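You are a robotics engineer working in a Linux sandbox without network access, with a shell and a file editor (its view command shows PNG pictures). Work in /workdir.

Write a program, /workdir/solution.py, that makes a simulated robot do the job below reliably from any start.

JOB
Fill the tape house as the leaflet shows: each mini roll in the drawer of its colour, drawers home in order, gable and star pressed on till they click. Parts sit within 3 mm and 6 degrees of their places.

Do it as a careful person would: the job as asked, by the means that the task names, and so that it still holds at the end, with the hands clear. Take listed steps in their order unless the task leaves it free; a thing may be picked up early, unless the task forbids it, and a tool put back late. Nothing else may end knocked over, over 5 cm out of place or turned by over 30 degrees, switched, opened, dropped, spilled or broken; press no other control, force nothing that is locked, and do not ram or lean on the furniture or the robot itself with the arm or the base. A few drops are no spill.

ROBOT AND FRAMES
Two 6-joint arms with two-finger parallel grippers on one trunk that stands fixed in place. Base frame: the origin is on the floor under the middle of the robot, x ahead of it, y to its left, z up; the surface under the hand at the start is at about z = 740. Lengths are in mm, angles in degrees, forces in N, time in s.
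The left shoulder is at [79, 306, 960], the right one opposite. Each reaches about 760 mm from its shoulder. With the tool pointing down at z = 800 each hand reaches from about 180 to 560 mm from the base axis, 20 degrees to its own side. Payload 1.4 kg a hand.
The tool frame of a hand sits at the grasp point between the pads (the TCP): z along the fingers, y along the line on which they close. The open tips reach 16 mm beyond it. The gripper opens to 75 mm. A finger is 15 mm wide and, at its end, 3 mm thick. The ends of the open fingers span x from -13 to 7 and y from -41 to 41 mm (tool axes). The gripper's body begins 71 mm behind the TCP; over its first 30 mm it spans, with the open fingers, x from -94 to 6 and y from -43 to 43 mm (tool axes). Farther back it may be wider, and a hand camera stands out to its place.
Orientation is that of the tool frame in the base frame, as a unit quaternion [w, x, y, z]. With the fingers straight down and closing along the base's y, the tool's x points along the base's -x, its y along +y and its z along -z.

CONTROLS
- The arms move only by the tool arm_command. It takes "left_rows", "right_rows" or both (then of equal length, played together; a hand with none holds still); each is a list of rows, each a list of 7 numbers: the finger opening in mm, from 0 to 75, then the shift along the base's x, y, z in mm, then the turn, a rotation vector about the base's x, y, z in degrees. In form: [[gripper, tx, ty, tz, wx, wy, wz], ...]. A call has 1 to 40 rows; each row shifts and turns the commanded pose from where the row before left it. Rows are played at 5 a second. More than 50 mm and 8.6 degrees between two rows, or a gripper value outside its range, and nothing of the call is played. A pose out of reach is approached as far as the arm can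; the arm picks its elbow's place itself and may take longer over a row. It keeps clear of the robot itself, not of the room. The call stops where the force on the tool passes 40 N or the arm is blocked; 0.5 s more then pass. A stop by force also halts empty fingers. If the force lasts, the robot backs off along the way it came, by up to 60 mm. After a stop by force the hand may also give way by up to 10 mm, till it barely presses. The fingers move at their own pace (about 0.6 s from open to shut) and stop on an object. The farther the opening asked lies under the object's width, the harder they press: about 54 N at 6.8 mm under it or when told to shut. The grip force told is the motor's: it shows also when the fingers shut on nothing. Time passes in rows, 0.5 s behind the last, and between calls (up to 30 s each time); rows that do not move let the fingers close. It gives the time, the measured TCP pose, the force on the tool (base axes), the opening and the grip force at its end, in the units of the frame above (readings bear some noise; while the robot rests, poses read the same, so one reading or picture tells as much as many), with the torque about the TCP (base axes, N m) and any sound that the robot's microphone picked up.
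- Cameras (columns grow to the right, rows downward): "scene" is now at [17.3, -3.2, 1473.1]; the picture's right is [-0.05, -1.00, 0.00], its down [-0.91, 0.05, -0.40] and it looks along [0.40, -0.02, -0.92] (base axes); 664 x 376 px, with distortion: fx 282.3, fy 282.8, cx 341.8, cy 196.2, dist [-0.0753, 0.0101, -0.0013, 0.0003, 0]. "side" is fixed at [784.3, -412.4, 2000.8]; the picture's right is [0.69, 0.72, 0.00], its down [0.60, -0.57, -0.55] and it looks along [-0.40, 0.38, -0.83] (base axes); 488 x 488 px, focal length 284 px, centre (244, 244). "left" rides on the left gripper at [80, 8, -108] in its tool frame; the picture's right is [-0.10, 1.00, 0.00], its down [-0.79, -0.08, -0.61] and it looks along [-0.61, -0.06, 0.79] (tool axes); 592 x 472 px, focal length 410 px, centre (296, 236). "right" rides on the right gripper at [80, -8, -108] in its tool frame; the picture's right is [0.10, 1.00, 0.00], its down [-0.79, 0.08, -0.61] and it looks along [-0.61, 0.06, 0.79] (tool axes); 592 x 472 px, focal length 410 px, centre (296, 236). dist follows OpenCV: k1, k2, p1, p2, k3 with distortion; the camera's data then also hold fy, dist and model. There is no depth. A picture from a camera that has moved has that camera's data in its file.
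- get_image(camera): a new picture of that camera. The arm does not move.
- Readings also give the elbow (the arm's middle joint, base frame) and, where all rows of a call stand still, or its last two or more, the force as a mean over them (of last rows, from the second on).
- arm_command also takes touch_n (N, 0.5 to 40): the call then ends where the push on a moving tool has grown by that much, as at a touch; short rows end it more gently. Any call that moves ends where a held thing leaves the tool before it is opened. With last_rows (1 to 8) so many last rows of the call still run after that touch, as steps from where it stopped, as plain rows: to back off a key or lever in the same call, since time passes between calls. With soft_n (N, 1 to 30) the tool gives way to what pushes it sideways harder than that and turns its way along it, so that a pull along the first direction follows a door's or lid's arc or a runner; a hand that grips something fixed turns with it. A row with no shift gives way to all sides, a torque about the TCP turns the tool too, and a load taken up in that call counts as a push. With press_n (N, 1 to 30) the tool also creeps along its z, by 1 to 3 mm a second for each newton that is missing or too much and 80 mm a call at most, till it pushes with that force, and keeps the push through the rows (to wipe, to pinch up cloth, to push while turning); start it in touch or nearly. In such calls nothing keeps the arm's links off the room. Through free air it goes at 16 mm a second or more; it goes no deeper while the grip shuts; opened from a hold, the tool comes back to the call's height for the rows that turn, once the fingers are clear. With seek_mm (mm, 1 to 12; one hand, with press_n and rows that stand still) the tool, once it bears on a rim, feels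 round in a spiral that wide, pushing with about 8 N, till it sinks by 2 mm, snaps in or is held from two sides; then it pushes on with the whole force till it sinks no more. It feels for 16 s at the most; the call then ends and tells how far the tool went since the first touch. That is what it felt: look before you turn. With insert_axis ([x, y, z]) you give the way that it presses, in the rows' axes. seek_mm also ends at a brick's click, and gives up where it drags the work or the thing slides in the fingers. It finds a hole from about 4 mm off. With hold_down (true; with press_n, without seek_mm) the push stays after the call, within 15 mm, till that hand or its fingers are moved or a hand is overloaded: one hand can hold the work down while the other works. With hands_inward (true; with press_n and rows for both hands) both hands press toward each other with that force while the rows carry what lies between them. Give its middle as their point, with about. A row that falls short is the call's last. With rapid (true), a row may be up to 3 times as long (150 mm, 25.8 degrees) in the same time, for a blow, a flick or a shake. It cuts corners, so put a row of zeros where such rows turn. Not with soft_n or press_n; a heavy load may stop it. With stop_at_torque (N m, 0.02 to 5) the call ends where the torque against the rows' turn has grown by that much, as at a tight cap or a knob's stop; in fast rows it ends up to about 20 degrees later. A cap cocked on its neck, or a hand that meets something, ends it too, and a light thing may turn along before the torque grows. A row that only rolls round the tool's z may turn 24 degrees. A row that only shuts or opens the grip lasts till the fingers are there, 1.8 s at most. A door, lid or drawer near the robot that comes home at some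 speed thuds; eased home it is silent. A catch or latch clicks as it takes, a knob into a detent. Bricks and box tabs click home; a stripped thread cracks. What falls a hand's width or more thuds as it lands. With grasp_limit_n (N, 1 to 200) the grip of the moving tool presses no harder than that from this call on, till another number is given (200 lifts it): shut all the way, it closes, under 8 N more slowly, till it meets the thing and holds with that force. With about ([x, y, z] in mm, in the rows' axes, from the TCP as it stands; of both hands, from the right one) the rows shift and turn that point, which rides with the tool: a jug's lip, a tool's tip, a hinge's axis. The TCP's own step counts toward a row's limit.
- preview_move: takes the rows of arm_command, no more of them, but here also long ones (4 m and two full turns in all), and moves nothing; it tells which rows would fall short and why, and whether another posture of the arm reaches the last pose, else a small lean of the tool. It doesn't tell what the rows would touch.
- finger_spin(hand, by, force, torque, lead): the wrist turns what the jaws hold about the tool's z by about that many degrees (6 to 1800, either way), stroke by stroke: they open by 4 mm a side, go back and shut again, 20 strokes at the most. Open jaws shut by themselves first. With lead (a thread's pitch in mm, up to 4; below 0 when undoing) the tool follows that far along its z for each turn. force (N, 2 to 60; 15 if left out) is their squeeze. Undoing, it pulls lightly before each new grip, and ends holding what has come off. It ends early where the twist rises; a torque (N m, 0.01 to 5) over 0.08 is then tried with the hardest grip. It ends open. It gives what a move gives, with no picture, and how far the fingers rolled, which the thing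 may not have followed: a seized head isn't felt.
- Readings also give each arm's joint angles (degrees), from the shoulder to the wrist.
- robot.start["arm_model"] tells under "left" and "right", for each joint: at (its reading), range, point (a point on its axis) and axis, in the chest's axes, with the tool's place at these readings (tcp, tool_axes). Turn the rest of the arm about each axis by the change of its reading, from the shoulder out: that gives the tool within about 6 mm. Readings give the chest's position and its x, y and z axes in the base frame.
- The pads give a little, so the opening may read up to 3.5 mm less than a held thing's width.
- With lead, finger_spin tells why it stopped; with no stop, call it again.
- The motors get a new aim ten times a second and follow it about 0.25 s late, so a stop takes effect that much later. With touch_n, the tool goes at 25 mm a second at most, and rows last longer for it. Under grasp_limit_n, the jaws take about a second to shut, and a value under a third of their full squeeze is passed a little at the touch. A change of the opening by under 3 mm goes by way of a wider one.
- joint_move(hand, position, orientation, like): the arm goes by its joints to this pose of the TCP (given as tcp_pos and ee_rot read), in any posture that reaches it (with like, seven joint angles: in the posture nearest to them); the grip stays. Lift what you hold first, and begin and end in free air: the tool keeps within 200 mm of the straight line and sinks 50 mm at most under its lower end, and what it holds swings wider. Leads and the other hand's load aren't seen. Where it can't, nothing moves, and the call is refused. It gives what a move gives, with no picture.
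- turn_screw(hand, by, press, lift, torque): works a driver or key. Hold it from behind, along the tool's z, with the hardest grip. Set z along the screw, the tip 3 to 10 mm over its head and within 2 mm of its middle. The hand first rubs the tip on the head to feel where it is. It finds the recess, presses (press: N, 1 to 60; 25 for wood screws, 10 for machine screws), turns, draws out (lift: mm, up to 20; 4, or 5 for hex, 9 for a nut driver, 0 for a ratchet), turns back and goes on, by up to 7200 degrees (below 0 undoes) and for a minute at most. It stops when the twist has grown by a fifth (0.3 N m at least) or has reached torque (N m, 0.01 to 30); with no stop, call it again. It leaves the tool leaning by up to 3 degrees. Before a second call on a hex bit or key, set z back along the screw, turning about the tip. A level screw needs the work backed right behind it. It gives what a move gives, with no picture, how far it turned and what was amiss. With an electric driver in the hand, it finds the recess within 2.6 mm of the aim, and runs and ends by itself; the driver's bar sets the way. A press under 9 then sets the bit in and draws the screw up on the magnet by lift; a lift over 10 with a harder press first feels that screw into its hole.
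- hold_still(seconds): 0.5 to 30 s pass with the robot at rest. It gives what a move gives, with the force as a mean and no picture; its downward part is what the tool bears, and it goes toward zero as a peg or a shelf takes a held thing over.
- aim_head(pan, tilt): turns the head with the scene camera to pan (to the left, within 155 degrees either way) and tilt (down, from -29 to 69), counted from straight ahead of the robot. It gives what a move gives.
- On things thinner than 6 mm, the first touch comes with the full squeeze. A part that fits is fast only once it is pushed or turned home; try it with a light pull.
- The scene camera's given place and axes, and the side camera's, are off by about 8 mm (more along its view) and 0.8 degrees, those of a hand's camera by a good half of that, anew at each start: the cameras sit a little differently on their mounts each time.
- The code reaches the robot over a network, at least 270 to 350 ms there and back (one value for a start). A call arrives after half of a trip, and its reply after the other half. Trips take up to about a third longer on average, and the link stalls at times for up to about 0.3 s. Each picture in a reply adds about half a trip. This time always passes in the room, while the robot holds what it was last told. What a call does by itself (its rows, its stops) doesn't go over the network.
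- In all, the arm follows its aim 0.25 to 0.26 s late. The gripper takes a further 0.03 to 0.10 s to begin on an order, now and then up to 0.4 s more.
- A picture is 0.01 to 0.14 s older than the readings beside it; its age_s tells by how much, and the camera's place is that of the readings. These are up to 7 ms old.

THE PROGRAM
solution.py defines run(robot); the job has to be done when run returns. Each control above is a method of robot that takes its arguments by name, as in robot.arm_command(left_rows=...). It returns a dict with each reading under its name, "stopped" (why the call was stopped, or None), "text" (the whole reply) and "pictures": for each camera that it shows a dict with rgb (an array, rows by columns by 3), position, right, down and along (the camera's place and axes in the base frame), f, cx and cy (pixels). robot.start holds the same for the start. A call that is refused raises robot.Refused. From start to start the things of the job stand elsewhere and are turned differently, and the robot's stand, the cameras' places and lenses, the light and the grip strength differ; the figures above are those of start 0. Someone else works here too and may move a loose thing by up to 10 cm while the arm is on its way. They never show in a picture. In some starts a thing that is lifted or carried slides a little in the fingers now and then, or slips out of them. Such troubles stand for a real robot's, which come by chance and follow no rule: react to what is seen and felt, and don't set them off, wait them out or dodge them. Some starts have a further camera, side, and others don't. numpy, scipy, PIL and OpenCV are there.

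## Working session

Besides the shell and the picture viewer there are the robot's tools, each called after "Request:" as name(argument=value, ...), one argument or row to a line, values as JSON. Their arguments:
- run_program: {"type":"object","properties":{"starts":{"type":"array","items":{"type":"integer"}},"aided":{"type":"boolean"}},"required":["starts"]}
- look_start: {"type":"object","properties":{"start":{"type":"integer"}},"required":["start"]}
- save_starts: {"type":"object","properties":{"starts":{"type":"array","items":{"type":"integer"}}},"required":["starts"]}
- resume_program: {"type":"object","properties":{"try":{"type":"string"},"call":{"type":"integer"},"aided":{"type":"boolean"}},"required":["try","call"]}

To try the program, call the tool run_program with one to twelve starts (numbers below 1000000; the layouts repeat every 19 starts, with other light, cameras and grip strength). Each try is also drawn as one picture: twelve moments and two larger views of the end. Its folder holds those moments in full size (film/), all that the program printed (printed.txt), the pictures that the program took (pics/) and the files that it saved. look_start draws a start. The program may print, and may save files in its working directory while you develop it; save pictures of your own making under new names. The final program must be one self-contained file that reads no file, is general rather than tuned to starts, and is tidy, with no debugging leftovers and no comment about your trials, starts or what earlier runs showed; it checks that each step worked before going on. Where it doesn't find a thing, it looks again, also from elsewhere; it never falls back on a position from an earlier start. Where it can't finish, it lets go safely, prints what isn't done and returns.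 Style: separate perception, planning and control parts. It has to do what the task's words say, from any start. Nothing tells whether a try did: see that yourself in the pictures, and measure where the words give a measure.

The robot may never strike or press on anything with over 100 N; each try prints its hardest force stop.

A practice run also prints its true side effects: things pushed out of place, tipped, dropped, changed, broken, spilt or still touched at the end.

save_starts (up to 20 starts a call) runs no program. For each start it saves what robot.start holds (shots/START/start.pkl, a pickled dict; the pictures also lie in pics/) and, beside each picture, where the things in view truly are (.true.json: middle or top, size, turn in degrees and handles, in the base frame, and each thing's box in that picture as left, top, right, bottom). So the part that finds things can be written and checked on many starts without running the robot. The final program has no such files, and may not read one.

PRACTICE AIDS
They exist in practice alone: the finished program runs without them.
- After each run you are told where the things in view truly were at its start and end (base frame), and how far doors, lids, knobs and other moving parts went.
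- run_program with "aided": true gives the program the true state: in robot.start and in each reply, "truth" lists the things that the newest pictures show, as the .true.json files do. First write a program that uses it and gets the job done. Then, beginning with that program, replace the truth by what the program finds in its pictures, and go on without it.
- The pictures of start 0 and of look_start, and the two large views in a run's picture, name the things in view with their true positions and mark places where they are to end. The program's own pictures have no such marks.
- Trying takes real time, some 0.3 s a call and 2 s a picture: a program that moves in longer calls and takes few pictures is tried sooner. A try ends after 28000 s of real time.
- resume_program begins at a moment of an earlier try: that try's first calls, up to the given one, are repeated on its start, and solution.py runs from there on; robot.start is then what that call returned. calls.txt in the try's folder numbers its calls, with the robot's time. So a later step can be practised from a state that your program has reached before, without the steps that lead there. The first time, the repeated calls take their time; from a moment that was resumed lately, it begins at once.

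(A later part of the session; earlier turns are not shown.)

```bash
cd /workdir/dev; cat > d4.py <<'E'
import pickle,glob,numpy as np,sys,cv2
import lib
g=lib
def soft(data,w,gain):
    p=g.Picture(data)
    t=g.blurred(p.tone,w) if w else p.tone
    p.slopes=tuple(gain*s for s in g.slopes(t));return p
V=[(0,1),(0,1.6),(0.8,1.6),(0.8,2.2),(1.2,2.2),(1.2,3),(1.6,3)]
res={}
rng=np.random.default_rng(0)
for f in sorted(glob.glob('/tmp/cases_*.pkl')):
    pics,cases=pickle.load(open(f,'rb'))
    cs=[c for c in cases if c['shape'] in('ROLL','DRAWER') and c['where'] in('table','held')]
    wh=[c for c in cs if c['name']=='white' and c['shape']=='ROLL'];ot=[c for c in cs if c not in wh] if 0 else [c for c in cs if not(c['name']=='white' and c['shape']=='ROLL')]
    for c in wh+ot[::max(1,len(ot)//25)]:
        scr=[((g.FINGERS[a[1]] if isinstance(a,tuple) else getattr(g,a)),q) for a,q in c['scr']];sh=getattr(g,c['shape'])
        a=rng.uniform(0,6.28);r=rng.uniform(22,70)
        off=g.shift(r*np.cos(a),r*np.sin(a))
        row=[]
        for v in V:
            p=soft(pics[c['k']],*v)
            s=g.Sighting(p,sh,c['guess'],c['doubt'],scr);f2=g.Sighting(p,sh,c['guess']@off,c['doubt']+np.diag([16,16,0,0,0,0]),scr)
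            row.append((s.support if s.share>.45 else np.nan,f2.support if f2.share>.45 else np.nan,np.linalg.norm((g.inverse(s.pose)@(row0 if v!=V[0] else s.pose))[:2,3])))
            if v==V[0]: row0=s.pose
        key=('white' +('bad' if f[11:-4] in('109','111') else '') if c['name']=='white' and c['shape']=='ROLL' else c['shape'])
        res.setdefault(key,[]).append(row)
np.set_printoptions(precision=2,suppress=True,linewidth=200)
for k,r in res.items():
    r=np.array(r);print(k,len(r))
    for i,v in enumerate(V): print('  ',v,'true',np.nanpercentile(r[:,i,0],[0,10,50]),'false',np.nanpercentile(r[:,i,1],[50,90,97,100]),'shift',np.nanpercentile(r[:,i,2],[50,90]))
E
time python3 d4.py
```

```text
white 92
   (0, 1) true [0.19 0.44 0.53] false [0.11 0.22 0.29 0.57] shift [0. 0.]
   (0, 1.6) true [0.22 0.45 0.55] false [0.15 0.25 0.34 0.59] shift [0.01 0.03]
   (0.8, 1.6) true [0.2  0.41 0.51] false [0.11 0.19 0.27 0.57] shift [0.02 0.08]
   (0.8, 2.2) true [0.21 0.42 0.52] false [0.13 0.2  0.27 0.58] shift [0.02 0.08]
   (1.2, 2.2) true [0.16 0.37 0.48] false [0.1  0.17 0.33 0.59] shift [0.04 0.11]
   (1.2, 3) true [0.16 0.37 0.49] false [0.12 0.18 0.21 0.56] shift [0.04 0.11]
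   (1.6, 3) true [0.11 0.34 0.45] false [0.09 0.17 0.23 0.53] shift [0.06 0.18]
DRAWER 132
   (0, 1) true [0.38 0.49 0.59] false [0.17 0.3  0.47 0.56] shift [0. 0.]
   (0, 1.6) true [0.39 0.5  0.6 ] false [0.2  0.32 0.47 0.57] shift [0.   0.02]
   (0.8, 1.6) true [0.36 0.46 0.56] false [0.17 0.31 0.45 0.68] shift [0.02 0.07]
   (0.8, 2.2) true [0.37 0.47 0.57] false [0.18 0.31 0.42 0.56] shift [0.02 0.08]
   (1.2, 2.2) true [0.35 0.41 0.54] false [0.16 0.28 0.46 0.54] shift [0.04 0.12]
   (1.2, 3) true [0.35 0.42 0.54] false [0.17 0.28 0.4  0.54] shift [0.04 0.14]
   (1.6, 3) true [0.31 0.39 0.5 ] false [0.15 0.27 0.41 0.48] shift [0.06 0.18]
ROLL 81
   (0, 1) true [0.21 0.53 0.63] false [0.13 0.25 0.37 0.54] shift [0. 0.]
   (0, 1.6) true [0.22 0.54 0.64] false [0.16 0.31 0.42 0.55] shift [0.   0.02]
   (0.8, 1.6) true [0.22 0.52 0.61] false [0.12 0.25 0.36 0.55] shift [0.02 0.06]
   (0.8, 2.2) true [0.22 0.52 0.62] false [0.13 0.27 0.43 0.54] shift [0.02 0.05]
   (1.2, 2.2) true [0.25 0.51 0.61] false [0.1  0.26 0.39 0.53] shift [0.03 0.09]
   (1.2, 3) true [0.26 0.51 0.61] false [0.12 0.24 0.43 0.53] shift [0.04 0.09]
   (1.6, 3) true [0.22 0.49 0.6 ] false [0.1  0.22 0.33 0.53] shift [0.06 0.16]
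whitebad 25
   (0, 1) true [0.33 0.34 0.41] false [0.13 0.22 0.29 0.32] shift [0. 0.]
   (0, 1.6) true [0.36 0.37 0.44] false [0.15 0.23 0.32 0.35] shift [0.01 0.05]
   (0.8, 1.6) true [0.3  0.34 0.4 ] false [0.11 0.2  0.28 0.29] shift [0.05 0.09]
   (0.8, 2.2) true [0.31 0.35 0.42] false [0.13 0.24 0.26 0.27] shift [0.06 0.09]
   (1.2, 2.2) true [0.27 0.32 0.4 ] false [0.1  0.21 0.26 0.3 ] shift [0.08 0.15]
   (1.2, 3) true [0.27 0.34 0.41] false [0.12 0.22 0.28 0.33] shift [0.08 0.15]
   (1.6, 3) true [0.22 0.29 0.37] false [0.1  0.23 0.26 0.28] shift [0.11 0.25]
real	1m15.179s
user	2m23.021s
sys	0m0.622s
```

```bash
cd /workdir/dev; cat > d5.py <<'E'
import pickle,glob,numpy as np,sys,cv2
import lib
g=lib
np.set_printoptions(precision=2,suppress=True,linewidth=200)
for f in sorted(glob.glob('/tmp/cases_*.pkl')):
    pics,cases=pickle.load(open(f,'rb'));res={}
    for c in cases:
        if c['name'] in('white',) and c['shape'] in('ROLL','DRAWER') and c['where']!='HOUSE':
            p=g.Picture(pics[c['k']]);scr=[((g.FINGERS[a[1]] if isinstance(a,tuple) else getattr(g,a)),q) for a,q in c['scr']]
            s=g.Sighting(p,getattr(g,c['shape']),c['guess'],c['doubt'],scr)
            if s.share>.3: res.setdefault((c['shape'],c['where'],c['arm']),[]).append(s.support)
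    for k,v in sorted(res.items()): print(f[11:-4],k,len(v),np.percentile(v,[0,25,50,100]))
E
python3 d5.py; grep -c '!!' ../runs/02[3-7]*/notes.txt | tr '\n' ' '; grep -h '!!' ../runs/02[3-7]*/notes.txt | grep -o "the [a-z ]* does not show" | sort | uniq -c | sort -rn
```

```text
101 ('DRAWER', 'held', 'left') 9 [0.58 0.61 0.64 0.67]
101 ('DRAWER', 'table', 'left') 14 [0.49 0.56 0.59 0.67]
101 ('ROLL', 'DRAWER', 'left') 9 [0.49 0.59 0.62 0.74]
101 ('ROLL', 'held', 'left') 3 [0.53 0.53 0.53 0.54]
101 ('ROLL', 'held', 'right') 2 [0.44 0.45 0.45 0.47]
101 ('ROLL', 'table', 'left') 3 [0.55 0.56 0.57 0.58]
101 ('ROLL', 'table', 'right') 8 [0.19 0.42 0.46 0.58]
105 ('DRAWER', 'held', 'left') 10 [0.39 0.5  0.5  0.57]
105 ('DRAWER', 'table', 'left') 6 [0.29 0.45 0.49 0.55]
105 ('DRAWER', 'table', 'right') 8 [0.61 0.66 0.68 0.76]
105 ('ROLL', 'DRAWER', 'left') 9 [0.28 0.46 0.5  0.57]
105 ('ROLL', 'held', 'right') 8 [0.47 0.5  0.52 0.58]
105 ('ROLL', 'table', 'right') 2 [0.58 0.59 0.6  0.61]
109 ('DRAWER', 'held', 'left') 2 [0.54 0.55 0.55 0.57]
109 ('DRAWER', 'table', 'left') 15 [0.45 0.51 0.53 0.77]
109 ('ROLL', 'table', 'left') 5 [0.36 0.36 0.36 0.38]
110 ('DRAWER', 'table', 'left') 4 [0.54 0.59 0.62 0.64]
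110 ('DRAWER', 'table', 'right') 1 [0.62 0.62 0.62 0.62]
110 ('ROLL', 'table', 'right') 1 [0.6 0.6 0.6 0.6]
111 ('DRAWER', 'held', 'left') 2 [0.57 0.59 0.61 0.65]
111 ('DRAWER', 'table', 'left') 6 [0.53 0.55 0.61 0.66]
111 ('ROLL', 'held', 'left') 5 [0.33 0.34 0.34 0.38]
111 ('ROLL', 'table', 'left') 15 [0.38 0.43 0.45 0.54]
84 ('DRAWER', 'held', 'left') 2 [0.46 0.47 0.48 0.49]
84 ('DRAWER', 'held', 'right') 10 [0.46 0.51 0.52 0.6 ]
84 ('DRAWER', 'table', 'left') 4 [0.48 0.49 0.54 0.59]
84 ('DRAWER', 'table', 'right') 5 [0.35 0.38 0.65 0.73]
84 ('ROLL', 'DRAWER', 'right') 12 [0.27 0.58 0.61 0.66]
84 ('ROLL', 'held', 'right') 5 [0.44 0.44 0.49 0.52]
84 ('ROLL', 'table', 'right') 21 [0.49 0.55 0.57 0.63]
97 ('DRAWER', 'held', 'left') 7 [0.2  0.49 0.52 0.57]
97 ('DRAWER', 'table', 'left') 12 [0.45 0.56 0.6  0.64]
97 ('DRAWER', 'table', 'right') 5 [0.21 0.55 0.65 0.69]
97 ('ROLL', 'DRAWER', 'left') 5 [0.38 0.48 0.51 0.61]
97 ('ROLL', 'held', 'right') 3 [0.48 0.51 0.54 0.55]
97 ('ROLL', 'table', 'right') 14 [0.3  0.5  0.52 0.58]
98 ('DRAWER', 'held', 'left') 2 [0.61 0.61 0.62 0.63]
98 ('DRAWER', 'held', 'right') 8 [0.36 0.56 0.58 0.63]
98 ('DRAWER', 'table', 'left') 4 [0.54 0.59 0.63 0.68]
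98 ('DRAWER', 'table', 'right') 11 [0.38 0.53 0.57 0.66]
98 ('ROLL', 'DRAWER', 'right') 11 [0.44 0.52 0.56 0.69]
98 ('ROLL', 'held', 'right') 8 [0.44 0.44 0.44 0.46]
98 ('ROLL', 'table', 'right') 4 [0.51 0.55 0.57 0.57]
../runs/023_start58/notes.txt:5 ../runs/023_start59/notes.txt:2 ../runs/023_start60/notes.txt:0 ../runs/023_start62/notes.txt:6 ../runs/023_start63/notes.txt:1 ../runs/023_start65/notes.txt:10 ../runs/023_start66/notes.txt:1 ../runs/023_start70/notes.txt:0 ../runs/023_start71/notes.txt:1 ../runs/023_start72/notes.txt:0 ../runs/023_start73/notes.txt:7 ../runs/023_start74/notes.txt:8 ../runs/026_start76/notes.txt:0 ../runs/026_start77/notes.txt:0 ../runs/026_start80/notes.txt:0 ../runs/026_start81/notes.txt:0 ../runs/026_start83/notes.txt:5 ../runs/026_start84/notes.txt:6 ../runs/026_start86/notes.txt:5 ../runs/026_start87/notes.txt:0 ../runs/026_start88/notes.txt:0 ../runs/026_start92/notes.txt:9 ../runs/026_start93/notes.txt:2 ../runs/026_start94/notes.txt:0 ../runs/027_start101/notes.txt:2 ../runs/027_start102/notes.txt:2 ../runs/027_start103/notes.txt:8 ../runs/027_start104/notes.txt:1 ../runs/027_start105/notes.txt:2 ../runs/027_start107/notes.txt:2 ../runs/027_start108/notes.txt:0 ../runs/027_start109/notes.txt:5 ../runs/027_start110/notes.txt:6 ../runs/027_start111/notes.txt:6 ../runs/027_start97/notes.txt:2 ../runs/027_start98/notes.txt:1      19 the white roll does not show
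      9 the orange drawer does not show
      7 the house does not show
      3 the purple roll does not show
      2 the red drawer does not show
      1 the star does not show
      1 the red roll does not show
      1 the pink roll does not show
      1 the blue roll does not show
```

```bash
cd /workdir/dev; cat src/66_steps*; sed -n 1,140p src/64_moves*
```

```text
# =============================================================================
# Planning: the steps of the job
# =============================================================================

WORK_ZONE = Shape([box((-205, 95), (-150, 150), (0, 30))], 50.0)
WORK_PLACE = upright(440.0, 20.0, TABLE, 0.0)


def astray(places):
    """How far poses of the house are from those at which both arms can work on it."""
    middles = (places @ shift(42.0))[..., :2, 3] - (WORK_PLACE @ shift(42.0))[:2, 3]
    return np.linalg.norm(middles * (1.0, 0.7), axis=-1) + 2.0 * np.abs(yaw_of(places))


def displacement(shape, places, home):
    """How far the corners of a shape are from where they would be at its home, at the most."""
    corners = box(*shape.bulk.bounds.T)
    return np.linalg.norm(carry(places, corners) - carry(home, corners), axis=-1).max(axis=-1)


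def handy(world, house, thing):
    """Whether a small part could be taken with the house anywhere about its work place."""
    grasps, places = GRASPS[thing.shape], shift(*grid((0, 25), (-20, 20))) @ WORK_PLACE
    for arm in world.arms:
        space = Space(world, arm, ignore=world.family(house))
        space.obstacles += [(HOUSE, place) for place in places] * bool(thing.pose[0, 3] > 560)
        if np.isfinite(landing_costs(space, thing.pose @ np.array([grasp.seat for grasp in grasps]), grasps)).any():
            return True
    return False


def plan_house_slide(world, house):
    """A slide that brings the house nearer to its work place, or else one after which it can be gripped."""
    holds = list(itertools.product(world.arms, GRASPS[HOUSE]))
    choices = shoves(world, house, WORK_PLACE)
    return (plan_slide(world, house, [choice for choice in choices if choice[0].width], astray, 12.0)
            or plan_slide(world, house, choices, lambda places: awkwardness(places, holds), 3.0))


def plan_fetching(world, thing, ignore=()):
    """A way to draw a small part nearer with the fingers' very tips."""
    choices = list((core_hooks if thing.shape is ROLL else wall_pinches)(thing, outward(world, thing)))
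    return (plan_slide(world, thing, choices, lambda places: remoteness(world, places), 10.0, ignore)
            or plan_slide(world, thing, choices, lambda places: remoteness(world, places, 0.0), 20.0, ignore))


def barriers(world, thing):
    """The things that bar the way to a small part, each with the zone that it has to leave. A filled house is last."""
    small = [other for other in world.things if other.shape in SMALL and not other.bearer and other is not thing
             and gap(other.pose, thing.pose) < 150 and graspable(world, other)]
    large = sorted((other for other in world.things if other.shape in (HOUSE, HOLDER, BLOCK)),
                   key=lambda other: len(world.borne_by(other)) * (2 if other.shape is HOUSE else 1))
    for ignore in (*([other] for other in small + large), small + large):
        ignored = [member for other in ignore for member in world.family(other)]
        moves = [Move(cost, arm, grasp, thing.pose) for arm in world.arms
                 for cost, grasp in takeable(world, arm, thing.pose, GRASPS[thing.shape], ignored)]
        move = min(moves, key=lambda move: move.cost, default=None) or plan_fetching(world, thing, ignore)
        if move:
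            way = swept(world, thing, move, 100.0)
            for other in sorted(ignore, key=lambda other: -intrusion([way], other.shape, other.pose[None])[0])[:2]:
                yield other, way


def plan_aside(world, thing, zones):
    """A slide that takes a large thing out of some zones, and not far from its home."""
    def score(places):
        return 3.0 * intrusion(zones, thing.shape, places) + 0.2 * displacement(thing.shape, places, thing.home)

    return plan_slide(world, thing, shoves(world, thing, thing.home), score, 5.0)


def plan_clearing(world, thing, shunned):
    """A way to lift a small part to a free place outside the shunned shapes."""
    return plan_carry(world, thing, *free_places(world, thing, shunned))


def plan_setting_down(world, arm):
    """A place for what an arm holds, or None: a free one for a small part, and else the stand that it came from."""
    stands = [thing.pose @ seat for stand, part, seat in STANDS.values() if part is arm.load.shape
              for thing in world.of(stand)]
    goals, costs = (stands[0] @ turn("z", (0.0, 180.0)), 0.0) if stands else free_places(world, arm.load, [])
    costs = costs + landing_costs(Space(world, arm, ignore=world.family(arm.load)), goals @ inverse(arm.load.place),
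                                  [arm.grasp] * len(goals))
    return goals[costs.argmin()] if np.isfinite(costs).any() else None


def insertion_cost(world, arm, house, drawer):
    cubby, side = CUBBIES[drawer.name], arm.chain.side
    stages = np.array([entering(cubby, side, *stage) for stage in (BEFORE_CUBBY, *sum(glides(cubby), ()))])
    pushes = cubby @ shift(np.array([5.0, -45.0])) @ PUSHING_SEAT
    tools = house.pose @ np.vstack([stages @ STOWING_GRASP.seat, pushes, [cubby @ CHECKING_SEATS[side]]])
    room = Space(world, arm, ignore=world.family(house) + world.family(drawer)).room(tools, 60.0).min()
    return strain(arm, tools).max() + 3.0 * max(0.0, 8.0 - room) if room > 2.0 else np.inf


def plan_stowing(world, house, drawer):
    """The cost and the arm for taking a drawer into its cubby."""
    options = [(cost + insertion_cost(world, arm, house, drawer), arm) for arm in world.arms
               for cost, _ in takeable(world, arm, drawer.pose, [STOWING_GRASP], world.family(drawer))]
    return min(options, key=lambda option: option[0], default=(np.inf, None))


def at_station(house, drawer):
    return (np.abs((inverse(house.pose) @ drawer.pose)[:2, 3] - (-105, 0)) < (30, 70)).all()


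def plan_station(world, house, drawer):
    """A way to set a drawer down before the house, ready to be put in, or else turned toward that."""
    x, y, yaw = grid((-80, -92, -105, -120), (-60, 0, 60), np.arange(-180, 180, 15))
    goals = house.pose @ upright(x, y, 0, yaw)
    others = placed(thing for thing in world.things if thing.root is not drawer)
    free = room_among(others, carry(goals, DRAWER.skin)) > 12
    taking = np.min([landing_costs(Space(world, arm, world.family(drawer)), goals @ STOWING_GRASP.seat,
                                   [STOWING_GRASP] * len(goals)) for arm in world.arms], axis=0)
    costs = np.minimum(2.0 * taking, 100.0) + np.abs(yaw) + np.abs(y) / 10 + (x + 120) / 3
    return plan_carry(world, drawer, goals[free], costs[free])


def plan_drop(world, roll, drawer):
    """A way to carry a roll to just above a drawer's rim."""
    goals = drawer.pose @ OVER_RIM @ turn("z", np.arange(-180.0, 180.0, 20.0))
    return plan_carry(world, roll, goals, np.zeros(len(goals)), [g for g in GRASPS[ROLL] if g.cost <= tilt_cost(30)])


def off_aim(roll):
    return (roll.place - ROLL_AIM)[:2, 3]


def centred(roll, allowed):
    return not roll.missed and np.linalg.norm(off_aim(roll)) < allowed


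def plan_centring(world, roll):
    """An arm and two poses in the drawer's frame: with a fingertip in a roll's core, and with the roll drawn to its aim."""
    drawer, way = roll.bearer, -np.r_[off_aim(roll) + (0.01, 0.0), 0.0]
    way /= np.linalg.norm(way)
    tips = turn("z", np.arange(0.0, 360.0, 15.0)) @ dipped(pointing(0.0, 28.0), 19.5, 4.5)[0]
    seats, options = shift(*roll.place[:2, 3]) @ tips, []
    for arm in world.arms:
        space = Space(world, arm, ignore=world.family(drawer))
        costs = landing_costs(space, drawer.pose @ seats, [Grasp(seat, 0.0, 20.0) for seat in seats])
        costs += np.abs(arm.solve(drawer.pose @ seats) - arm.joints).max(axis=1) / 3
        options.append((costs.min(), arm, costs.argmin()))
    cost, arm, best = min(options, key=lambda option: option[0])
    sunk = carry(tips[best], HOOK_POINTS)
    sunk = sunk[sunk[:, 2] < 19.5] * (1, 1, 0)
    free = (np.sqrt(CORE ** 2 - (sunk ** 2).sum(axis=1) + (sunk @ way) ** 2) - sunk @ way).min()
    return (arm, seats[best], ROLL_AIM @ pose(free * way) @ tips[best]) if np.isfinite(cost) else None


def mounting_seats(part):
    """Where a gable or a star may sit on its bearer; the star may face either way."""
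    return np.array([GABLE_SEAT] if part.shape is GABLE else [STAR_SEAT, STAR_SEAT @ turn("z", 180.0)])


def plan_mounting(world, part, bearer):
    goals = bearer.pose @ mounting_seats(part)
    return plan_carry(world, part, goals, np.zeros(len(goals)))


def plan_offering(world, part, bearer):
    """A slide of the stand after which its part is easier to take with a grasp that can also mount it."""
    stand, holds = part.bearer, []
    for arm, goal in itertools.product(world.arms, bearer.pose @ mounting_seats(part)):
        holds += [(arm, grasp._replace(seat=part.place @ grasp.seat, cost=cost))
                  for cost, grasp in takeable(world, arm, goal, GRASPS[part.shape], [part])]

    def score(places):
        return awkwardness(places, holds) + displacement(stand.shape, places, stand.pose) / 20

    return plan_slide(world, stand, shoves(world, stand, stand.pose), score, 3.0) if holds else None


def plan_making_room(world, house, part, bearer):
    """A slide of the house to where it does not bar the way to a part that is to be mounted on it."""
    goals, costs = shift(*grid((0, -25, -50), (0, -40, 40, -80, 80, 115))) @ house.pose, []
    for goal in goals:
        with house.supposed(goal):
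            move = plan_mounting(world, part, bearer)
        costs.append(move.cost + gap(goal, house.pose) / 10 if move else 500.0)

    def score(places):
        return np.array(costs)[gap(places[:, None], goals).argmin(axis=1)]

    return plan_slide(world, house, [(grasp, goals) for grasp in GRASPS[HOUSE]], score, 20.0)


def out_of_place(places, home):
    """How far poses are from a home, as a share of what may pass."""
    return np.maximum(gap(places, home) / 28.0, np.abs(wrap(yaw_of(places) - yaw_of(home))) / 16.0)


def plan_return(world, stand, ignore=()):
    """A slide of a stand to its home, or to where a square push takes it there, or else as near as a grip gets it."""
    home = stand.home

    def score(places):
        x, y = (inverse(home) @ places)[:, :2, 3].T
        return np.maximum(x, -0.3 * x) + np.abs(y) + 2.0 * np.abs(wrap(yaw_of(places) - yaw_of(home)))

    x, y, yaw = grid(np.arange(-40, 9, 8), (-16, 0, 16), np.arange(-20, 21, 5))
    near = shift(x, y) @ home @ turn("z", yaw)
    return (plan_slide(world, stand, shoves(world, stand, home), score, 4.0, ignore)
            or plan_slide(world, stand, [(grasp, near) for grasp in GRASPS[stand.shape]],
                          lambda places: 100.0 * out_of_place(places, home), 20.0, ignore))


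def plan_witness(world, arm, target, other, busy):
    """A tool pose from which an arm sees a target from its front, clear of the other arm at some poses; or None."""
    yaws, tilts, ways = grid(np.arange(-90.0, 91.0, 15.0), (30.0, 40.0, 50.0), np.arange(220.0, 350.0, 25.0))
    spots = carry(arm.mount, np.c_[np.zeros(len(ways)), -0.2 * ways, ways])
    tools = target @ pointing(yaws, tilts) @ shift(*-spots.T)
    space = Space(world, arm)
    space.obstacles += [part for tool in busy for part in arm_parts(other, tool, other.opening)]
    costs = strain(arm, tools) + np.abs(yaws + 35.0 * arm.chain.side) / 2 + np.abs(tilts - 42) / 2 + ways / 3
    costs[space.room(tools, MAX_OPENING) < 26] = np.inf
    return tools[costs.argmin()] if np.isfinite(costs).any() else None
# =============================================================================
# Planning: how to take a thing, and where to carry or slide it
# =============================================================================

class Grasp(NamedTuple):
    """The tool's pose in a thing's frame. With no width, the shut fingers push or hook the thing.

    The fingers come down to where they would hold the thing if it were displaced. Closing askew, they swivel it;
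    the hand may pull back meanwhile, to keep it off what stands behind. A grasp may need some bend in the elbow,
    and a free sight of the thing from some height.
    """

    seat: np.ndarray
    width: float
    lift: float
    cost: float = 0.0
    displacement: np.ndarray = np.eye(4)
    spare: float = 20.0
    pull: float = 0.0
    bend: float = 0.0
    sight: float = 1000.0

    @property
    def landing(self):
        return shift(self.pull) @ self.displacement @ self.seat

    @property
    def swivel(self):
        return self.displacement if self.width else np.eye(4)

    @property
    def opening(self):
        return min(MAX_OPENING, self.width + self.spare) if self.width else 0.0


class Move(NamedTuple):
    cost: float
    arm: ArmModel
    grasp: Grasp
    goal: np.ndarray
    blockers: tuple = ()


def pinch(spot, depth, yaw, tilt):
    """The tool with its pads on a spot, and its tips past that spot by a depth."""
    return shift(*spot) @ pointing(yaw, tilt) @ shift(z=depth - 16.0)


def fingertip(spot, yaw, tilt, roll=0.0):
    """The tool with the front corner of its shut fingers on a spot."""
    return shift(*spot) @ pointing(yaw, tilt, roll) @ shift(-7.0, 0.0, -16.0)


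def tilt_cost(tilt):
    return tilt ** 2 / 60


def small_grasp(seat, width, lift, cost=0.0):
    return Grasp(seat, width, lift, cost, bend=30.0, sight=lift)


def drawer_grasps():
    for tilt in (0, 15, 30, 40, 47):
        for yaw in (0, 180):
            for back in (0.0, 13.0)[:1 + (tilt > 30)]:
                seat = turn("z", yaw) @ pinch((-back, 0, 15 + tilt / 20), 9.0, 0, tilt)
                yield small_grasp(seat, 48.0, 32.0, tilt_cost(tilt) + back)
            yield small_grasp(pinch((-5.9, 0, 14 + tilt / 20), 8.0, yaw + 90, tilt), 59.8, 32.0, tilt_cost(tilt) + 12)


def full_holder_grasps():
    for y, tilt, yaw, twist in zip(*grid((0, -18, 18, -40, 40), (20, 35, 47, 54), (90, 270), (0, 18, 27, 36, 47))):
        spot, pull = GABLE_IN_HOLDER @ shift(0, y, 52 - 0.6 * abs(y)), 34.0 * (twist > 0)
        yield Grasp(spot @ pinch((0, 0, 0), 8.0, yaw, tilt), 16.0, 40.0, tilt_cost(tilt) + abs(y) / 4 + 1.5 * twist,
                    shift(-pull) @ spot @ turn("z", twist * np.sign(yaw - 180)) @ inverse(spot), 20.0 + 2 * pull, pull)


GRASPS = {
    FULL_HOLDER: list(full_holder_grasps()),
    ROLL: [small_grasp(pinch((0, 0, 12.5 + tilt / 40), 4.0 + tilt / 30, yaw, tilt), 35.0, 22.0, tilt_cost(tilt))
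           for tilt in (0, 15, 30, 40, 48, 52) for yaw in range(0, 360, 20)],
    DRAWER: list(drawer_grasps()),
    HOUSE: [Grasp(pinch((28, y, 87), 12.0, yaw, tilt), 56.0, 32.0, tilt_cost(tilt) + abs(y) / 4)
            for tilt in (0, 15, 30, 45) for yaw in (90, 270) for y in (0, -54, 54, -98, 98)],
    GABLE: [Grasp(pinch((0, 0, 52), 16.0, yaw, tilt), 16.0, 48.0, tilt_cost(tilt) + 30.0 * (tilt < 20))
            for tilt in (0, 10, 20, 30, 40, 48) for yaw in (90, 270)],
    BLOCK: [Grasp(pinch((0, 0, 11 + tilt / 12), 6.0, yaw, tilt), 50.0 if yaw % 180 else 60.0, 24.0, tilt_cost(tilt))
            for tilt in (15, 30, 40, 47) for yaw in (0, 90, 180, 270)],
    HOLDER: [Grasp(pinch((0, y, 11 + tilt / 15), 6.0, yaw, tilt), 60.0, 24.0, tilt_cost(tilt) + abs(y) / 8)
             for tilt in (0, 25, 45) for yaw in (90, 270) for y in (0, -100, 100)],
    STAR: [*(Grasp(pinch((0, 0, 36), 12.0, yaw, tilt), 12.0, 45.0, tilt_cost(tilt))
             for tilt in (0, 15, 30, 40, 48) for yaw in (90, 270)),
           *(Grasp(pinch((0, 0, 40.4), 10.0, yaw, tilt), 45.6, 40.0, tilt_cost(tilt))
             for tilt in (0, 15, 30, 40, 48) for yaw in (0, 180))]}
STOWING_GRASP = small_grasp(pinch((-21, 0, 16), 8.0, 0, 33), 48.0, 32.0)
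PUSHING_SEAT, PUSHING_OPENING = fingertip((-32.1, 0, 0.3), 0, 51), 26.0
CHECKING_SEATS = {side: shift(-78.0, 20.0 * side, 48.0) @ pointing(-20.0 * side, 20.0) for side in (1, -1)}
# Stages of a drawer's way into its cubby: depth, slant (1 is the full one), and room from the wall and the floor.
BEFORE_CUBBY, POISED, NOSED_IN = (-18.0, 1.0, 4.5, 4.5), (-5.0, 1.0, 4.5, 4.0), (5.0, 1.0, 4.5, 4.0)
ENTRY_YAW, ENTRY_PITCH = 8.5, 14.0
# A roll is put a little behind its drawer's middle, as it creeps forward on the way into the cubby.
ROLL_AIM = shift(1.5)
OVER_RIM = ROLL_AIM @ shift(z=28.0)


def glides(cubby):
    """The later stages, in two moves. In the lower row, the fingers' backs meet the house's top sooner."""
    depth = 30.0 if cubby[2, 3] > 40 else 25.0
    return ((9.0, 0.85, -2.0, -1.0), (16.0, 0.35, -1.0, -0.5)), ((22.0, 0.1, 0.0, 0.0), (depth, 0.0, 0.75, 0.5))


def entering(cubby, side, depth, slant, wall, floor):
    """A drawer's pose in the house's frame, with its nose up and turned away from the wall on one side."""
    mouth = cubby @ shift(-24.3, side * (24.75 - wall), floor)
    return mouth @ turn("z", -ENTRY_YAW * side * slant) @ turn("y", -ENTRY_PITCH * slant) @ shift(depth - 24, -24 * side)


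def strain(arm, tools):
    """A cost that grows as the joints near their limits."""
    joints = arm.solve(tools)
    stretch = 2.0 * (48.0 - joints[..., 2]) + 4.0 * (30.0 - joints[..., 2]).clip(0)
    return np.where(slack(joints) > 2.0, np.maximum(2.0 * (20.0 - slack(joints)), stretch).clip(0), np.inf)


def landing_costs(space, tools, grasps):
    """What it costs to come down from above to each tool pose; infinite where the hand has no room."""
    lifts, openings, bends, sights = np.array([(one.lift, one.opening, one.bend, one.sight) for one in grasps]).T
    costs = strain(space.arm, tools) + 40.0 * space.blind(tools)
    costs[(space.arm.solve(tools)[:, 2] < bends) | space.blind(tools, sights)] = np.inf
    for mishap in space.arm.mishaps:
        costs += 70.0 * (gap(tools, mishap) < 15) * (np.abs(tools - mishap)[:, :3, :3].max(axis=(1, 2)) < 0.12)
    for share in (0.0, 0.5, 1.0):
        able = np.isfinite(costs)
        room = space.room(shift(z=share * lifts[able]) @ tools[able], openings[able])
        costs[able] += np.where(room > 2.0, 3.0 * (7.0 - room).clip(0), np.inf)
    return costs


def takeable(world, arm, place, grasps, ignore=()):
    """The grasps that an arm can take on a thing at some place, with their costs, the cheapest first."""
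```

```bash
cd /workdir/dev; cat src/70_control*; sed -n 140,362p src/64_moves*
```

```text
# =============================================================================
# Control: moving a soft arm with friction in its joints
# =============================================================================

class Trouble(Exception):
    """A step did not go as planned."""


class NoWay(Trouble):
    """No clear way was found; nothing has moved."""


def required(plan, what):
    if plan is None:
        raise Trouble(f"there is no way to {what}")
    return plan


class Arm(ArmModel):
    """Moves one arm. Each joint is aimed ahead of its path by what its friction holds it back."""

    DRAG = np.array([0.26, 0.21, 0.42, 0.41, 0.34, 0.39]) + ArmModel.BACKLASH
    DRAG_BY_LOAD = np.array([0.0, 0.07, 0.0, 0.0, 0.0, 0.0])
    SAG = np.array([0.0, 0.0, 0.14, 0.06, 0.0, 0.0])
    SCATTER = np.array([0.09, 0.2, 0.3, 0.24, 0.14, 0.13])
    STIFFNESS = np.radians([80.0, 80.0, 80.0, 15.0, 10.0, 10.0])  # N m for each degree

    def __init__(self, robot, name, world):
        super().__init__(name, np.round(robot.start["chest position"]), world.estimate)
        self.robot, self.world = robot, world
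        self.clicked = False
        self.take(robot.start)
        self.aim = self.joints
        self.tool_from_camera = inverse(camera_of(robot.start["pictures"][name])) @ self.chain.tool(self.joints)
        self.aim_error = Estimate()
        self.aim_error.add(np.zeros(6), floating(0.7, 0.1))
        self.grip = MAX_OPENING
        self.load = self.grasp = None
        self.mishaps = []  # Tool poses at which something has failed.
        world.arms.append(self)

    def take(self, reply):
        joints = np.delete(reply[f"{self.name}_joint angles"], 2)
        self.read(self.chain.sharpen(joints, reply[f"{self.name}_tcp_pos"]), reply[f"{self.name}_gripper_width"])
        self.clicked |= "snap" in reply.get("heard", "")

    def play(self, aims, grip=None, **options):
        """Plays joint aims, one to a row, with one opening or one for each, and returns the reply."""
        grips = np.broadcast_to(self.grip if grip is None else grip, len(aims)).tolist()
        self.grip = grips[-1]
        targets = self.chain.tool(np.vstack([self.aim, aims]))
        rows = []
        for before, after, opening in zip(targets, targets[1:], grips):
            step = np.r_[after[:3, 3] - before[:3, 3], turn_vector(after[:3, :3] @ before[:3, :3].T)]
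            parts = math.ceil(max(np.linalg.norm(step[:3]) / 49.5, np.linalg.norm(step[3:]) / 8.5, 1))
            rows += [[float(opening), *(step / parts).tolist()]] * parts
        for first in range(0, len(rows), 40):
            try:
                reply = self.robot.arm_command(**{f"{self.name}_rows": rows[first:first + 40]}, **options)
            except self.robot.Refused as refusal:
                raise Trouble(f"a move of the {self.name} arm was refused: {refusal}") from refusal
            for arm in self.world.arms:
                arm.take(reply)
            if reply["stopped"] or "out of reach" in reply["text"]:
                self.aim = self.joints
                self.aim_error.loosen(np.arange(6), floating(5.0, 0.8))
                self.mishaps.append(self.frames(aims[-1])[-1])
                raise Trouble(f"the {self.name} arm stopped: {reply['stopped'] or 'out of reach'}")
        self.aim = aims[-1]
        return reply

    def paced(self, tools, speed):
        """The joint angles along a path of tool poses, one for each row, eased in and out."""
        joints = self.solve(tools)
        if slack(joints + (0, 0, 6, 0, 0, 0)).min() < -6.0:
            raise NoWay("a pose is out of reach")
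        joints = unstretched(joints)
        ways = np.linalg.norm(np.diff(tools[:, :3, 3], axis=0), axis=1)
        turns = np.linalg.norm(turn_vector(tools[1:, :3, :3] @ tools[:-1, :3, :3].swapaxes(1, 2)), axis=1)
        swings = np.abs(np.diff(joints, axis=0)).max(axis=1)
        slowing = (speed / (35.0 + 7.0 * (joints[1:, 2] - 21.0))).clip(1)  # A stretched arm sways.
        progress = np.r_[0.0, np.cumsum(slowing * np.maximum(ways, 5.5 * np.maximum(turns, swings)) + 1e-6)]
        ease = 2 + (speed > 100)
        rows = np.arange(math.ceil(5 * progress[-1] / speed) + ease - 1)
        steps = np.minimum(np.minimum(rows + 1, len(rows) - rows), ease)
        marks = np.cumsum(np.r_[steps, np.zeros(3 * (joints[-1, 2] < 40))]) / steps.sum() * progress[-1]
        return np.stack([np.interp(marks, progress, column) for column in joints.T], axis=1)

    @property
    def angles(self):
        """The joints' readings without their backlash."""
        return self.joints - self.BACKLASH * self.heading

    def led(self, path):
        """The aims that draw the joints along a path. A joint with no way to go keeps its aim."""
        aims, last = [self.aim], self.angles
        for joints, load in zip(path, self.chain.loads(path)):
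            moving = np.abs(joints - last) > 0.03
            lead = (self.DRAG + self.DRAG_BY_LOAD * np.abs(load)) * np.sign(joints - last) - self.SAG
            aims.append(np.where(moving, joints + lead, aims[-1]))
            last = np.where(moving, joints, last)
        return np.array(aims[1:])

    def nudge(self, goal, spot, lever):
        """A small correction by as few joints as will do, as each one that moves comes to rest a little off.

        What counts is the place of a spot in the tool's frame, and the turn at a lever's length.
        """
        centred = step_map(pose(-carry(self.pose, spot)))
        weights = np.repeat([1.0, np.radians(lever)], 3)
        rates = weights[:, None] * (centred @ self.chain.twists(self.frames(self.joints)))
        miss = weights * (centred @ step_map(self.pose) @ to_step(inverse(self.pose) @ goal))
        options = []
        for chosen in itertools.product((0, 1), repeat=6):
            step = np.linalg.lstsq(rates * chosen, miss, rcond=0.02)[0]
            scatter = (rates * chosen * self.SCATTER) ** 2
            options.append((((rates @ step - miss) ** 2).sum() + scatter.sum() + 0.02 * step @ step, step))
        step = min(options[1:], key=lambda option: option[0])[1]
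        self.move(unstretched(self.angles + np.outer((0.5, 1.0, 1.0), step)))

    def follow(self, tools, speed=200.0, grip=None, **options):
        return self.move(self.paced(tools, speed), grip, **options)

    def move(self, path, grip=None, touching=False, **options):
        before = self.aim
        reply = self.play(self.led(path), grip, **options)
        if touching:
            self.aim_error.loosen(np.arange(6), floating(1.5, 0.5))
        else:
            self.check_aim(path[-1], self.aim != before)
        return reply

    def check_aim(self, goal, moved):
        """Rows are relative, so the robot's aim is known only from where free moves come to rest."""
        frames = self.chain.frames(self.aim)
        rates = np.linalg.solve(self.chain.twists(frames), step_map(pose(frames[-1][:3, 3])))
        rates[:, 3:] = rates[:, 3:] @ frames[-1][:3, :3]
        self.aim_error.absorb(rates[moved], (self.angles - goal)[moved], np.diag((1.5 * self.SCATTER[moved]) ** 2))
        self.aim = self.aim + rates @ self.aim_error.mean
        self.aim_error.loosen(np.arange(6), floating(0.12, 0.04))
        self.aim_error.mean[:] = 0.0

    def levers(self, spot):
        """The torque (N m) on each joint for a newton along each axis at a spot."""
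        return np.degrees(step_map(pose(-spot)) @ self.chain.twists(self.frames(self.joints)))[:3] / 1000

    def press(self, tool, spot, force):
        """Bears down on a spot with the tool at a pose, and lets up. Each joint is aimed past it by what it gives."""
        levers = -self.levers(spot)[2]
        lead = force * levers / self.STIFFNESS + self.DRAG * np.tanh(levers / 0.03)
        self.aim_error.loosen(np.arange(6), floating(1.5, 0.5))
        return self.play(self.solve(tool) + np.outer((0.1, 0.25, 0.45, 0.65, 0.85, 1, 1, 1, 0.6, 0.2, 0.05), lead))

    def wipe(self, tool, spot, force):
        """Slides to a pose, bearing down lightly on a spot."""
        levers, way = self.levers(spot), self.solve(tool) - self.angles
        heading = (levers @ way)[:2] / np.linalg.norm((levers @ way)[:2])
        down, along = -force * levers[2] / self.STIFFNESS, 0.5 * force * heading @ levers[:2] / self.STIFFNESS
        self.aim_error.loosen(np.arange(6), floating(0.5, 0.2))
        return self.play(self.angles - self.SAG + down + np.outer(np.arange(8) / 7, way)
                         + np.outer((0, 0.5, 1, 1, 1, 1, 1, 1), along + self.DRAG * np.tanh(way / 0.08)))

    def straight(self, *goals, speed=80.0, **options):
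        corners = [self.pose, *goals]
        return self.follow(np.concatenate([between(a, b, 6) for a, b in zip(corners, goals)]), speed, **options)

    @property
    def other(self):
        return next(arm for arm in self.world.arms if arm is not self)

    def travel(self, goal, grip=None, speed=200.0, alone=True):
        """Moves clear of all things. Where there is little room, the fingers open only at the goal."""
        if alone:
            self.other.park()
        space, widest = Space(self.world, self, with_other_hand=True), max(grip or 0.0, self.opening)
        for opening, room in ((widest, 12.0), (self.opening, 12.0), (self.opening, 4.0)):
            tools = route(space, self.pose, goal, opening, room)
            if tools is not None:
                self.follow(tools, speed, grip if opening == widest else None)
                return None if opening == widest else self.set_grip(grip)
        self.mishaps.append(goal)
        raise NoWay(f"the {self.name} arm finds no clear way")

    def set_grip(self, grip, **options):
        try:
            self.play([self.aim], grip, **options)
        except Trouble:  # The aim was out of reach, and has been reset.
            self.play([self.aim], grip, **options)

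    def picture(self):
        """Takes a picture with the hand's camera, once the arm has come to rest."""
        for _ in range(5):
            before = self.pose
            reply = self.robot.get_image(camera=self.name)
            data = reply["pictures"][self.name]
            self.clicked |= "snap" in reply.get("heard", "")
            self.read(self.chain.solve(camera_of(data) @ self.tool_from_camera), self.opening)
            if np.linalg.norm((self.pose - before)[:3, 3]) < 3.5:
                break
            self.take(self.robot.hold_still(seconds=1.5))
        return Picture(data)

    def look(self, *wanted):
        return self.world.observe(self, self.picture(), wanted)

    def park(self):
        rest = upright(*self.chain.shoulder[:2], 1010.0, 12.0 * self.chain.side) @ shift(190.0) @ FINGERS_DOWN
        if np.abs(self.solve(rest) - self.joints).max() > 8:
            try:
                self.travel(rest, alone=False)
            except Trouble:
                self.shy_away()
                self.travel(rest, alone=False)

    def shy_away(self):
        """Backs away from the other arm, by the first short way that is clear and that the robot allows."""
        for x, y, z in ((-25, 25, 0), (-35, 0, 0), (0, 35, 0), (-20, 20, -20), (0, 0, 30)):
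            tools = between(self.pose, shift(x, y * self.chain.side, z) @ self.pose, 4)[1:]
            if Space(self.world, self).room(tools, self.opening).min() > 5.0:
                with contextlib.suppress(Trouble):
                    return self.play(self.solve(tools))
    """The grasps that an arm can take on a thing at some place, with their costs, the cheapest first."""
    if arm.load or not grasps:
        return []
    costs = landing_costs(Space(world, arm, ignore), place @ np.array([grasp.landing for grasp in grasps]), grasps)
    return sorted(((cost + grasp.cost, grasp) for cost, grasp in zip(costs, grasps) if np.isfinite(cost)),
                  key=lambda option: option[0])


def graspable(world, thing):
    return any(takeable(world, arm, thing.pose, GRASPS[thing.shape]) for arm in world.arms)


def plan_carry(world, thing, goals, costs, grasps=None):
    """The cheapest way to lift a thing to one of the goals, or None."""
    moves = []
    for arm in world.arms:
        space = Space(world, arm, ignore=world.family(thing))
        for cost, grasp in takeable(world, arm, thing.pose, grasps or GRASPS[thing.shape])[:12]:
            best = np.argsort(costs + strain(arm, goals @ grasp.seat))[:14]
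            tools = goals[best] @ grasp.seat
            totals = cost + costs[best] + landing_costs(space, tools, [grasp] * len(best))
            totals += np.abs(arm.solve(tools) - arm.solve(thing.pose @ grasp.seat))[:, 5] / 20
            moves.append(Move(totals.min(), arm, grasp, goals[best[totals.argmin()]]))
    return min((move for move in moves if np.isfinite(move.cost)), key=lambda move: move.cost, default=None)


def free_places(world, thing, shunned):
    """Poses in easy reach where a small thing would stand well clear of the others, with their costs."""
    spots = shift(*grid(np.arange(275.0, 600.0, 25.0), np.arange(-650.0, 651.0, 25.0), [TABLE]))
    reach = np.min([gap(spots, pose(arm.chain.shoulder)) for arm in world.arms], axis=0)
    spots = spots[(reach < 520) & (reach > 230) & (world.inside_rims(spots[:, :3, 3]) > 110)]
    others = placed(other for other in world.things if other.root is other and other is not thing)
    rim = carry(spots, prism([*circle(thing.shape.bulk.radius, 12), (0, 0)], 2, [8.0]))
    room = np.minimum(room_among(others, rim), room_among(shunned, rim) + 10)
    costs = gap(spots, thing.pose) / 6 + 2.0 * (28.0 - room).clip(0)
    best = [k for k in np.argsort(costs) if room[k] > 10][:24]
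    yaws = np.arange(-180.0, 180.0, 30.0)
    return (spots[best, None] @ turn("z", yaws)).reshape(-1, 4, 4), np.add.outer(costs[best], np.abs(yaws) / 12).ravel()


def partway(start, goals, shares):
    """Poses on the table that lie some share of the way from a start to goals."""
    x, y, z = (start[:3, 3] + np.multiply.outer(shares, goals[..., :3, 3] - start[:3, 3])).T
    return upright(x, y, z, yaw_of(start) + shares * wrap(yaw_of(goals) - yaw_of(start)))


def sweep(shape, start, goal):
    """The poses through which a shape slides."""
    length = gap(start, goal) + shape.bulk.radius * np.radians(abs(wrap(yaw_of(goal) - yaw_of(start))))
    return partway(start, goal, np.linspace(0, 1, int(length / 20) + 3))


def course(thing, move):
    """The poses through which a thing slides in a move, and those of the tool."""
    grasp, corners = move.grasp, (thing.pose, thing.pose @ move.grasp.swivel, move.goal)
    poses = np.vstack([sweep(thing.shape, *ends) for ends in zip(corners, corners[1:])])
    return poses, sweep(thing.shape, thing.pose @ grasp.displacement, move.goal) @ grasp.seat


def plan_slide(world, thing, choices, score, least_gain, ignore=()):
    """The slide over the table that lowers a score most, or None. Choices are grasps, each with its goals.

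    Small parts that can be lifted away do not bar a slide; they are listed as its blockers.
    """
    family = world.family(thing)
    loose = [other for other in world.things if other.root is other and other.shape in SMALL and other is not thing
             and gap(other.pose, thing.pose) < 400 and graspable(world, other)]
    ignored = [member for other in (*loose, *ignore) for member in world.family(other)]
    fixed = placed(other for other in world.things if other not in ignored + family)
    place, skin, now = thing.pose, skin_of(family, thing.pose), score(thing.pose[None])[0]
    needed = min(6.0, room_among(fixed, carry(place[None], skin))[0] - 1.0)

    @functools.cache
    def clear_between(*ends):
        points = carry(sweep(thing.shape, *(np.frombuffer(end).reshape(4, 4) for end in ends)), skin)
        return room_among(fixed, points).min() > needed and world.inside_rims(points).min() > 0

    def fits(start, goal):
        return clear_between(start.tobytes(), goal.tobytes())

    scores_of = {key: score(goals) for key, goals in {id(goals): goals for _, goals in choices}.items()}
    goals_of = {id(grasp): goals for grasp, goals in choices if scores_of[id(goals)].min() < now - least_gain}
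    grasps = [grasp for grasp, _ in choices if id(grasp) in goals_of and fits(place, place @ grasp.swivel)]
    options = []
    for arm in world.arms:
        for cost, grasp in takeable(world, arm, place, grasps, ignored + family * (thing.shape in SMALL))[:40]:
            goals = goals_of[id(grasp)]
            scores = scores_of[id(goals)]
            strains = [strain(arm, partway(place @ grasp.displacement, goals, share) @ grasp.seat)
                       for share in (0.25, 0.5, 1.0)]
            totals = np.where(scores < now - least_gain, scores + (cost + np.max(strains, axis=0)) / 3, np.inf)
            options += [Move(total, arm, grasp, goal) for total, goal in zip(totals, goals) if np.isfinite(total)]
    moves = []
    options.sort(key=lambda move: move.cost)
    for move in itertools.islice((move for move in options if fits(place @ move.grasp.swivel, move.goal)), 150):
        poses, tools = course(thing, move)
        tools = np.vstack([tools, shift(z=move.grasp.lift) @ tools[-1:]])
        space = Space(world, move.arm, ignored + family)
        if space.room(tools, move.grasp.opening).min() > 2.0 and np.ptp(np.diff(move.arm.solve(tools), axis=0)) < 90:
            hand = space.balls(tools, move.arm.solve(tools), np.full(len(tools), move.grasp.opening))
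            blockers = tuple(other for other in loose if room_among(placed([other]), *hand).min() < 4
                             or room_among([(thing.shape, p) for p in poses], skin_of([other], np.eye(4))[None]) < 7)
            moves.append(move._replace(cost=move.cost + 25.0 * len(blockers), blockers=blockers))
        if len(moves) > 10:
            break
    return min(moves, key=lambda move: move.cost, default=None)


def outward(world, thing):
    """A thing's place, headed away from the nearer shoulder."""
    shoulder = min((arm.chain.shoulder for arm in world.arms), key=lambda spot: gap(pose(spot), thing.pose))
    return upright(*thing.pose[:3, 3], np.degrees(np.arctan2(*(thing.pose[:2, 3] - shoulder[:2])[::-1])))


def steps_around(*lengths):
    angles, ways = grid(np.arange(0.0, 360.0, 15.0), lengths)
    return shift(ways * np.cos(np.radians(angles)), ways * np.sin(np.radians(angles)))


def core_hooks(roll, heading):
    """Ways to put the shut fingers into a far roll's core, each with the goals that it may be drawn to."""
    goals = steps_around(25.0, 45.0, 70.0) @ roll.pose
    for yaw, tilt, spin in zip(*grid((-20, 0, 20), (35, 45, 50, 53, 56, 60), (0, -40, 40, -75, 75, -100, 100))):
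        for rank, depth in enumerate((7.0, 5.5, 4.0)):
            tool, size = dipped(pointing(yaw, tilt, spin), 15.0, depth)
            spare = CORE - size
            if spare > 0.5:
                cost = tilt_cost(tilt) + abs(spin) / 8 + 5.0 * max(0.0, 3 - spare) + 10.0 * rank
                seat = inverse(roll.pose) @ heading @ shift(-max(0.0, spare - 3)) @ tool
                yield Grasp(seat, 0.0, 20.0, cost, sight=0.0), goals


def wall_pinches(drawer, heading):
    """Ways to pinch a far drawer's wall at a near corner, each with the goals that it may be drawn to."""
    for face, side, twist in zip(*grid((0, 90, 180, 270), (1, -1), (0, 12, 24, 36))):
        crossing = turn("z", face) @ upright(-21.0, side * 15.5, 26.0, -side * twist)
        if abs(wrap(yaw_of(drawer.pose @ crossing) - yaw_of(heading))) > 35:
            continue
        goals = steps_around(25.0, 45.0, 70.0, 100.0, 140.0) @ drawer.pose @ turn("z", -side * twist)
        for past, tilt in zip(*grid((7.0, 9.0, 12.0, 16.0), (40, 46, 51, 54, 57, 60))):
            depth = min(11.0, past / math.tan(math.radians(tilt)) - 0.02 * past ** 2 + 1.0)
            opening = (8.5 + past * math.sin(math.radians(twist))) / math.cos(math.radians(twist)) + 4.0
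            landing = crossing @ fingertip((past, side * (opening / 2 + 1.6), -depth), 0, tilt)
            seat = turn("z", face) @ fingertip((past - 21.0, side * 22.5, 26.0 - depth), 0, tilt)
            cost = tilt_cost(tilt) + twist / 2 + 400.0 / past
            yield Grasp(seat, 3.0, 20.0, cost, landing @ inverse(seat), opening - 3.0, sight=0.0), goals


def dipped(tool, rim, depth):
    """A turned tool with its shut fingers sunk below the middle of a rim, and the radius that they take up there."""
    points = carry(tool, HOOK_POINTS)
    sunk = points[points[:, 2] < points[:, 2].min() + depth]
    middle = (sunk.min(axis=0) + sunk.max(axis=0)) / 2
    return pose((0, 0, rim - depth / 2) - middle) @ tool, np.linalg.norm((sunk - middle)[:, :2], axis=1).max()


HOOK_POINTS = np.vstack([finger.bulk.surface(1.5) for finger in FINGERS.values()])
HOOK_POINTS = HOOK_POINTS[HOOK_POINTS[:, 2] > -12]


def remoteness(world, places, shyness=2.0):
    """How hard a small part is to get at: its distance from the nearer shoulder, and more behind a large thing."""
    ways = np.array([arm.chain.shoulder for arm in world.arms])[:, None] * (1, 1, 0) - places[:, :3, 3] * (1, 1, 0)
    way = ways[np.linalg.norm(ways, axis=2).argmin(axis=0), np.arange(len(places))]
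    reach = np.linalg.norm(way, axis=1)
    line = places[:, None, :3, 3] + (way / reach[:, None])[:, None] * np.arange(0, 150, 15)[:, None]
    large = placed(thing for thing in world.things if thing.shape not in SMALL)
    hidden = (36.0 - room_among(large, line + (0, 0, 8))).clip(0, 60)
    return np.maximum(reach, 560 + reach / 20) + shyness * hidden


def awkwardness(places, holds):
    """How hard a thing is to take at these places, by the best of some holds (arms, each with a grasp)."""
    return np.min([grasp.cost / 3 + 3.0 * (15.0 - slack(arm.solve(places @ grasp.seat))).clip(0)
                   for arm, grasp in holds], axis=0)


def pushes(thing):
    """Ways to push a long thing, each with its goals: straight on by its middle, or swung by one end."""
    front, back = thing.shape.bulk.bounds[:, 0]
    for face, end in zip(*grid((0, 180), (0, 1, -1))):
        middle = shift((front + back) / 2) @ turn("z", face)
        swung = shift(y=-end * 70.0) @ turn("z", -end * np.arange(10.0, 66.0, 5.0)) @ shift(y=end * 70.0)
        goals = thing.pose @ middle @ (swung if end else shift(np.arange(10.0, 170.0, 10.0))) @ inverse(middle)
        for yaw, tilt in zip(*grid((-35, 0, 35), (30, 38, 46, 52, 57))):
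            tip = (front - back) / 2 - 15.0 * math.cos(math.radians(tilt)) + 3.0, end * 100, 4.0
            cost = 40.0 * abs(end) + tilt_cost(tilt) + abs(yaw) / 2
            yield Grasp(middle @ fingertip(tip, yaw, tilt), 0.0, 30.0, cost, middle @ shift(-11) @ inverse(middle)), goals


def shoves(world, thing, home):
    """All ways to slide a large thing, with goals around its place and around a home."""
    x, y, yaw = grid((0, -40, -80, -140, 40, 80, 140), (0, -50, 50, -110, 110), np.arange(-90, 91, 15))
    goals = shift(x, y) @ thing.pose @ turn("z", yaw)
    x, y, yaw = grid((0, -30, -70, -110, -150, 30, 70, 120), (0, -35, 35, -90, 90), np.arange(-180, 180, 15))
    middle = shift(thing.shape.bulk.centre[0])
    goals = np.vstack([goals, shift(x, y) @ home @ middle @ turn("z", yaw) @ inverse(middle)])
    goals = goals[np.abs(wrap(yaw_of(goals) - yaw_of(thing.pose))) < 130]
    grasps = GRASPS.get(world.sought_as(thing)) or GRASPS[thing.shape]
    return [(grasp, goals) for grasp in grasps] + ([] if thing.shape is BLOCK else list(pushes(thing)))


def zone(points, height):
    """The patch of the table that lies under those of some points that are lower than a height, as an obstacle."""
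    spots = points[points[..., 2] < TABLE + height][:, :2]
    spots = (spots[:, None] + circle(10.0, 6)).reshape(-1, 2).round(-1)
    return Shape([prism(spots[ConvexHull(spots).vertices], 2, (-200, 200))], 1000.0), shift(z=TABLE)


def swept(world, thing, move, height):
    """The zone through which a thing and the hand pass in a slide."""
    poses, tools = course(thing, move)
    hand, radii = Space(world, move.arm).balls(tools, move.arm.solve(tools), np.full(len(tools), move.grasp.opening))
    hand[..., 2] -= radii
    return zone(np.vstack([*hand, *carry(poses, thing.shape.skin)]), height)


def intrusion(zones, shape, places):
    """How deep a shape at each of these places lies in some zones."""
    points = carry(places, shape.skin[::5])
    depths = [(8.0 - area.bulk.distance(carry(inverse(place), points.reshape(-1, 3)))).clip(0) for area, place in zones]
    depths = np.sum(depths, axis=0).reshape(len(places), -1)
    return depths.max(axis=1) + 2.0 * depths.mean(axis=1)
```

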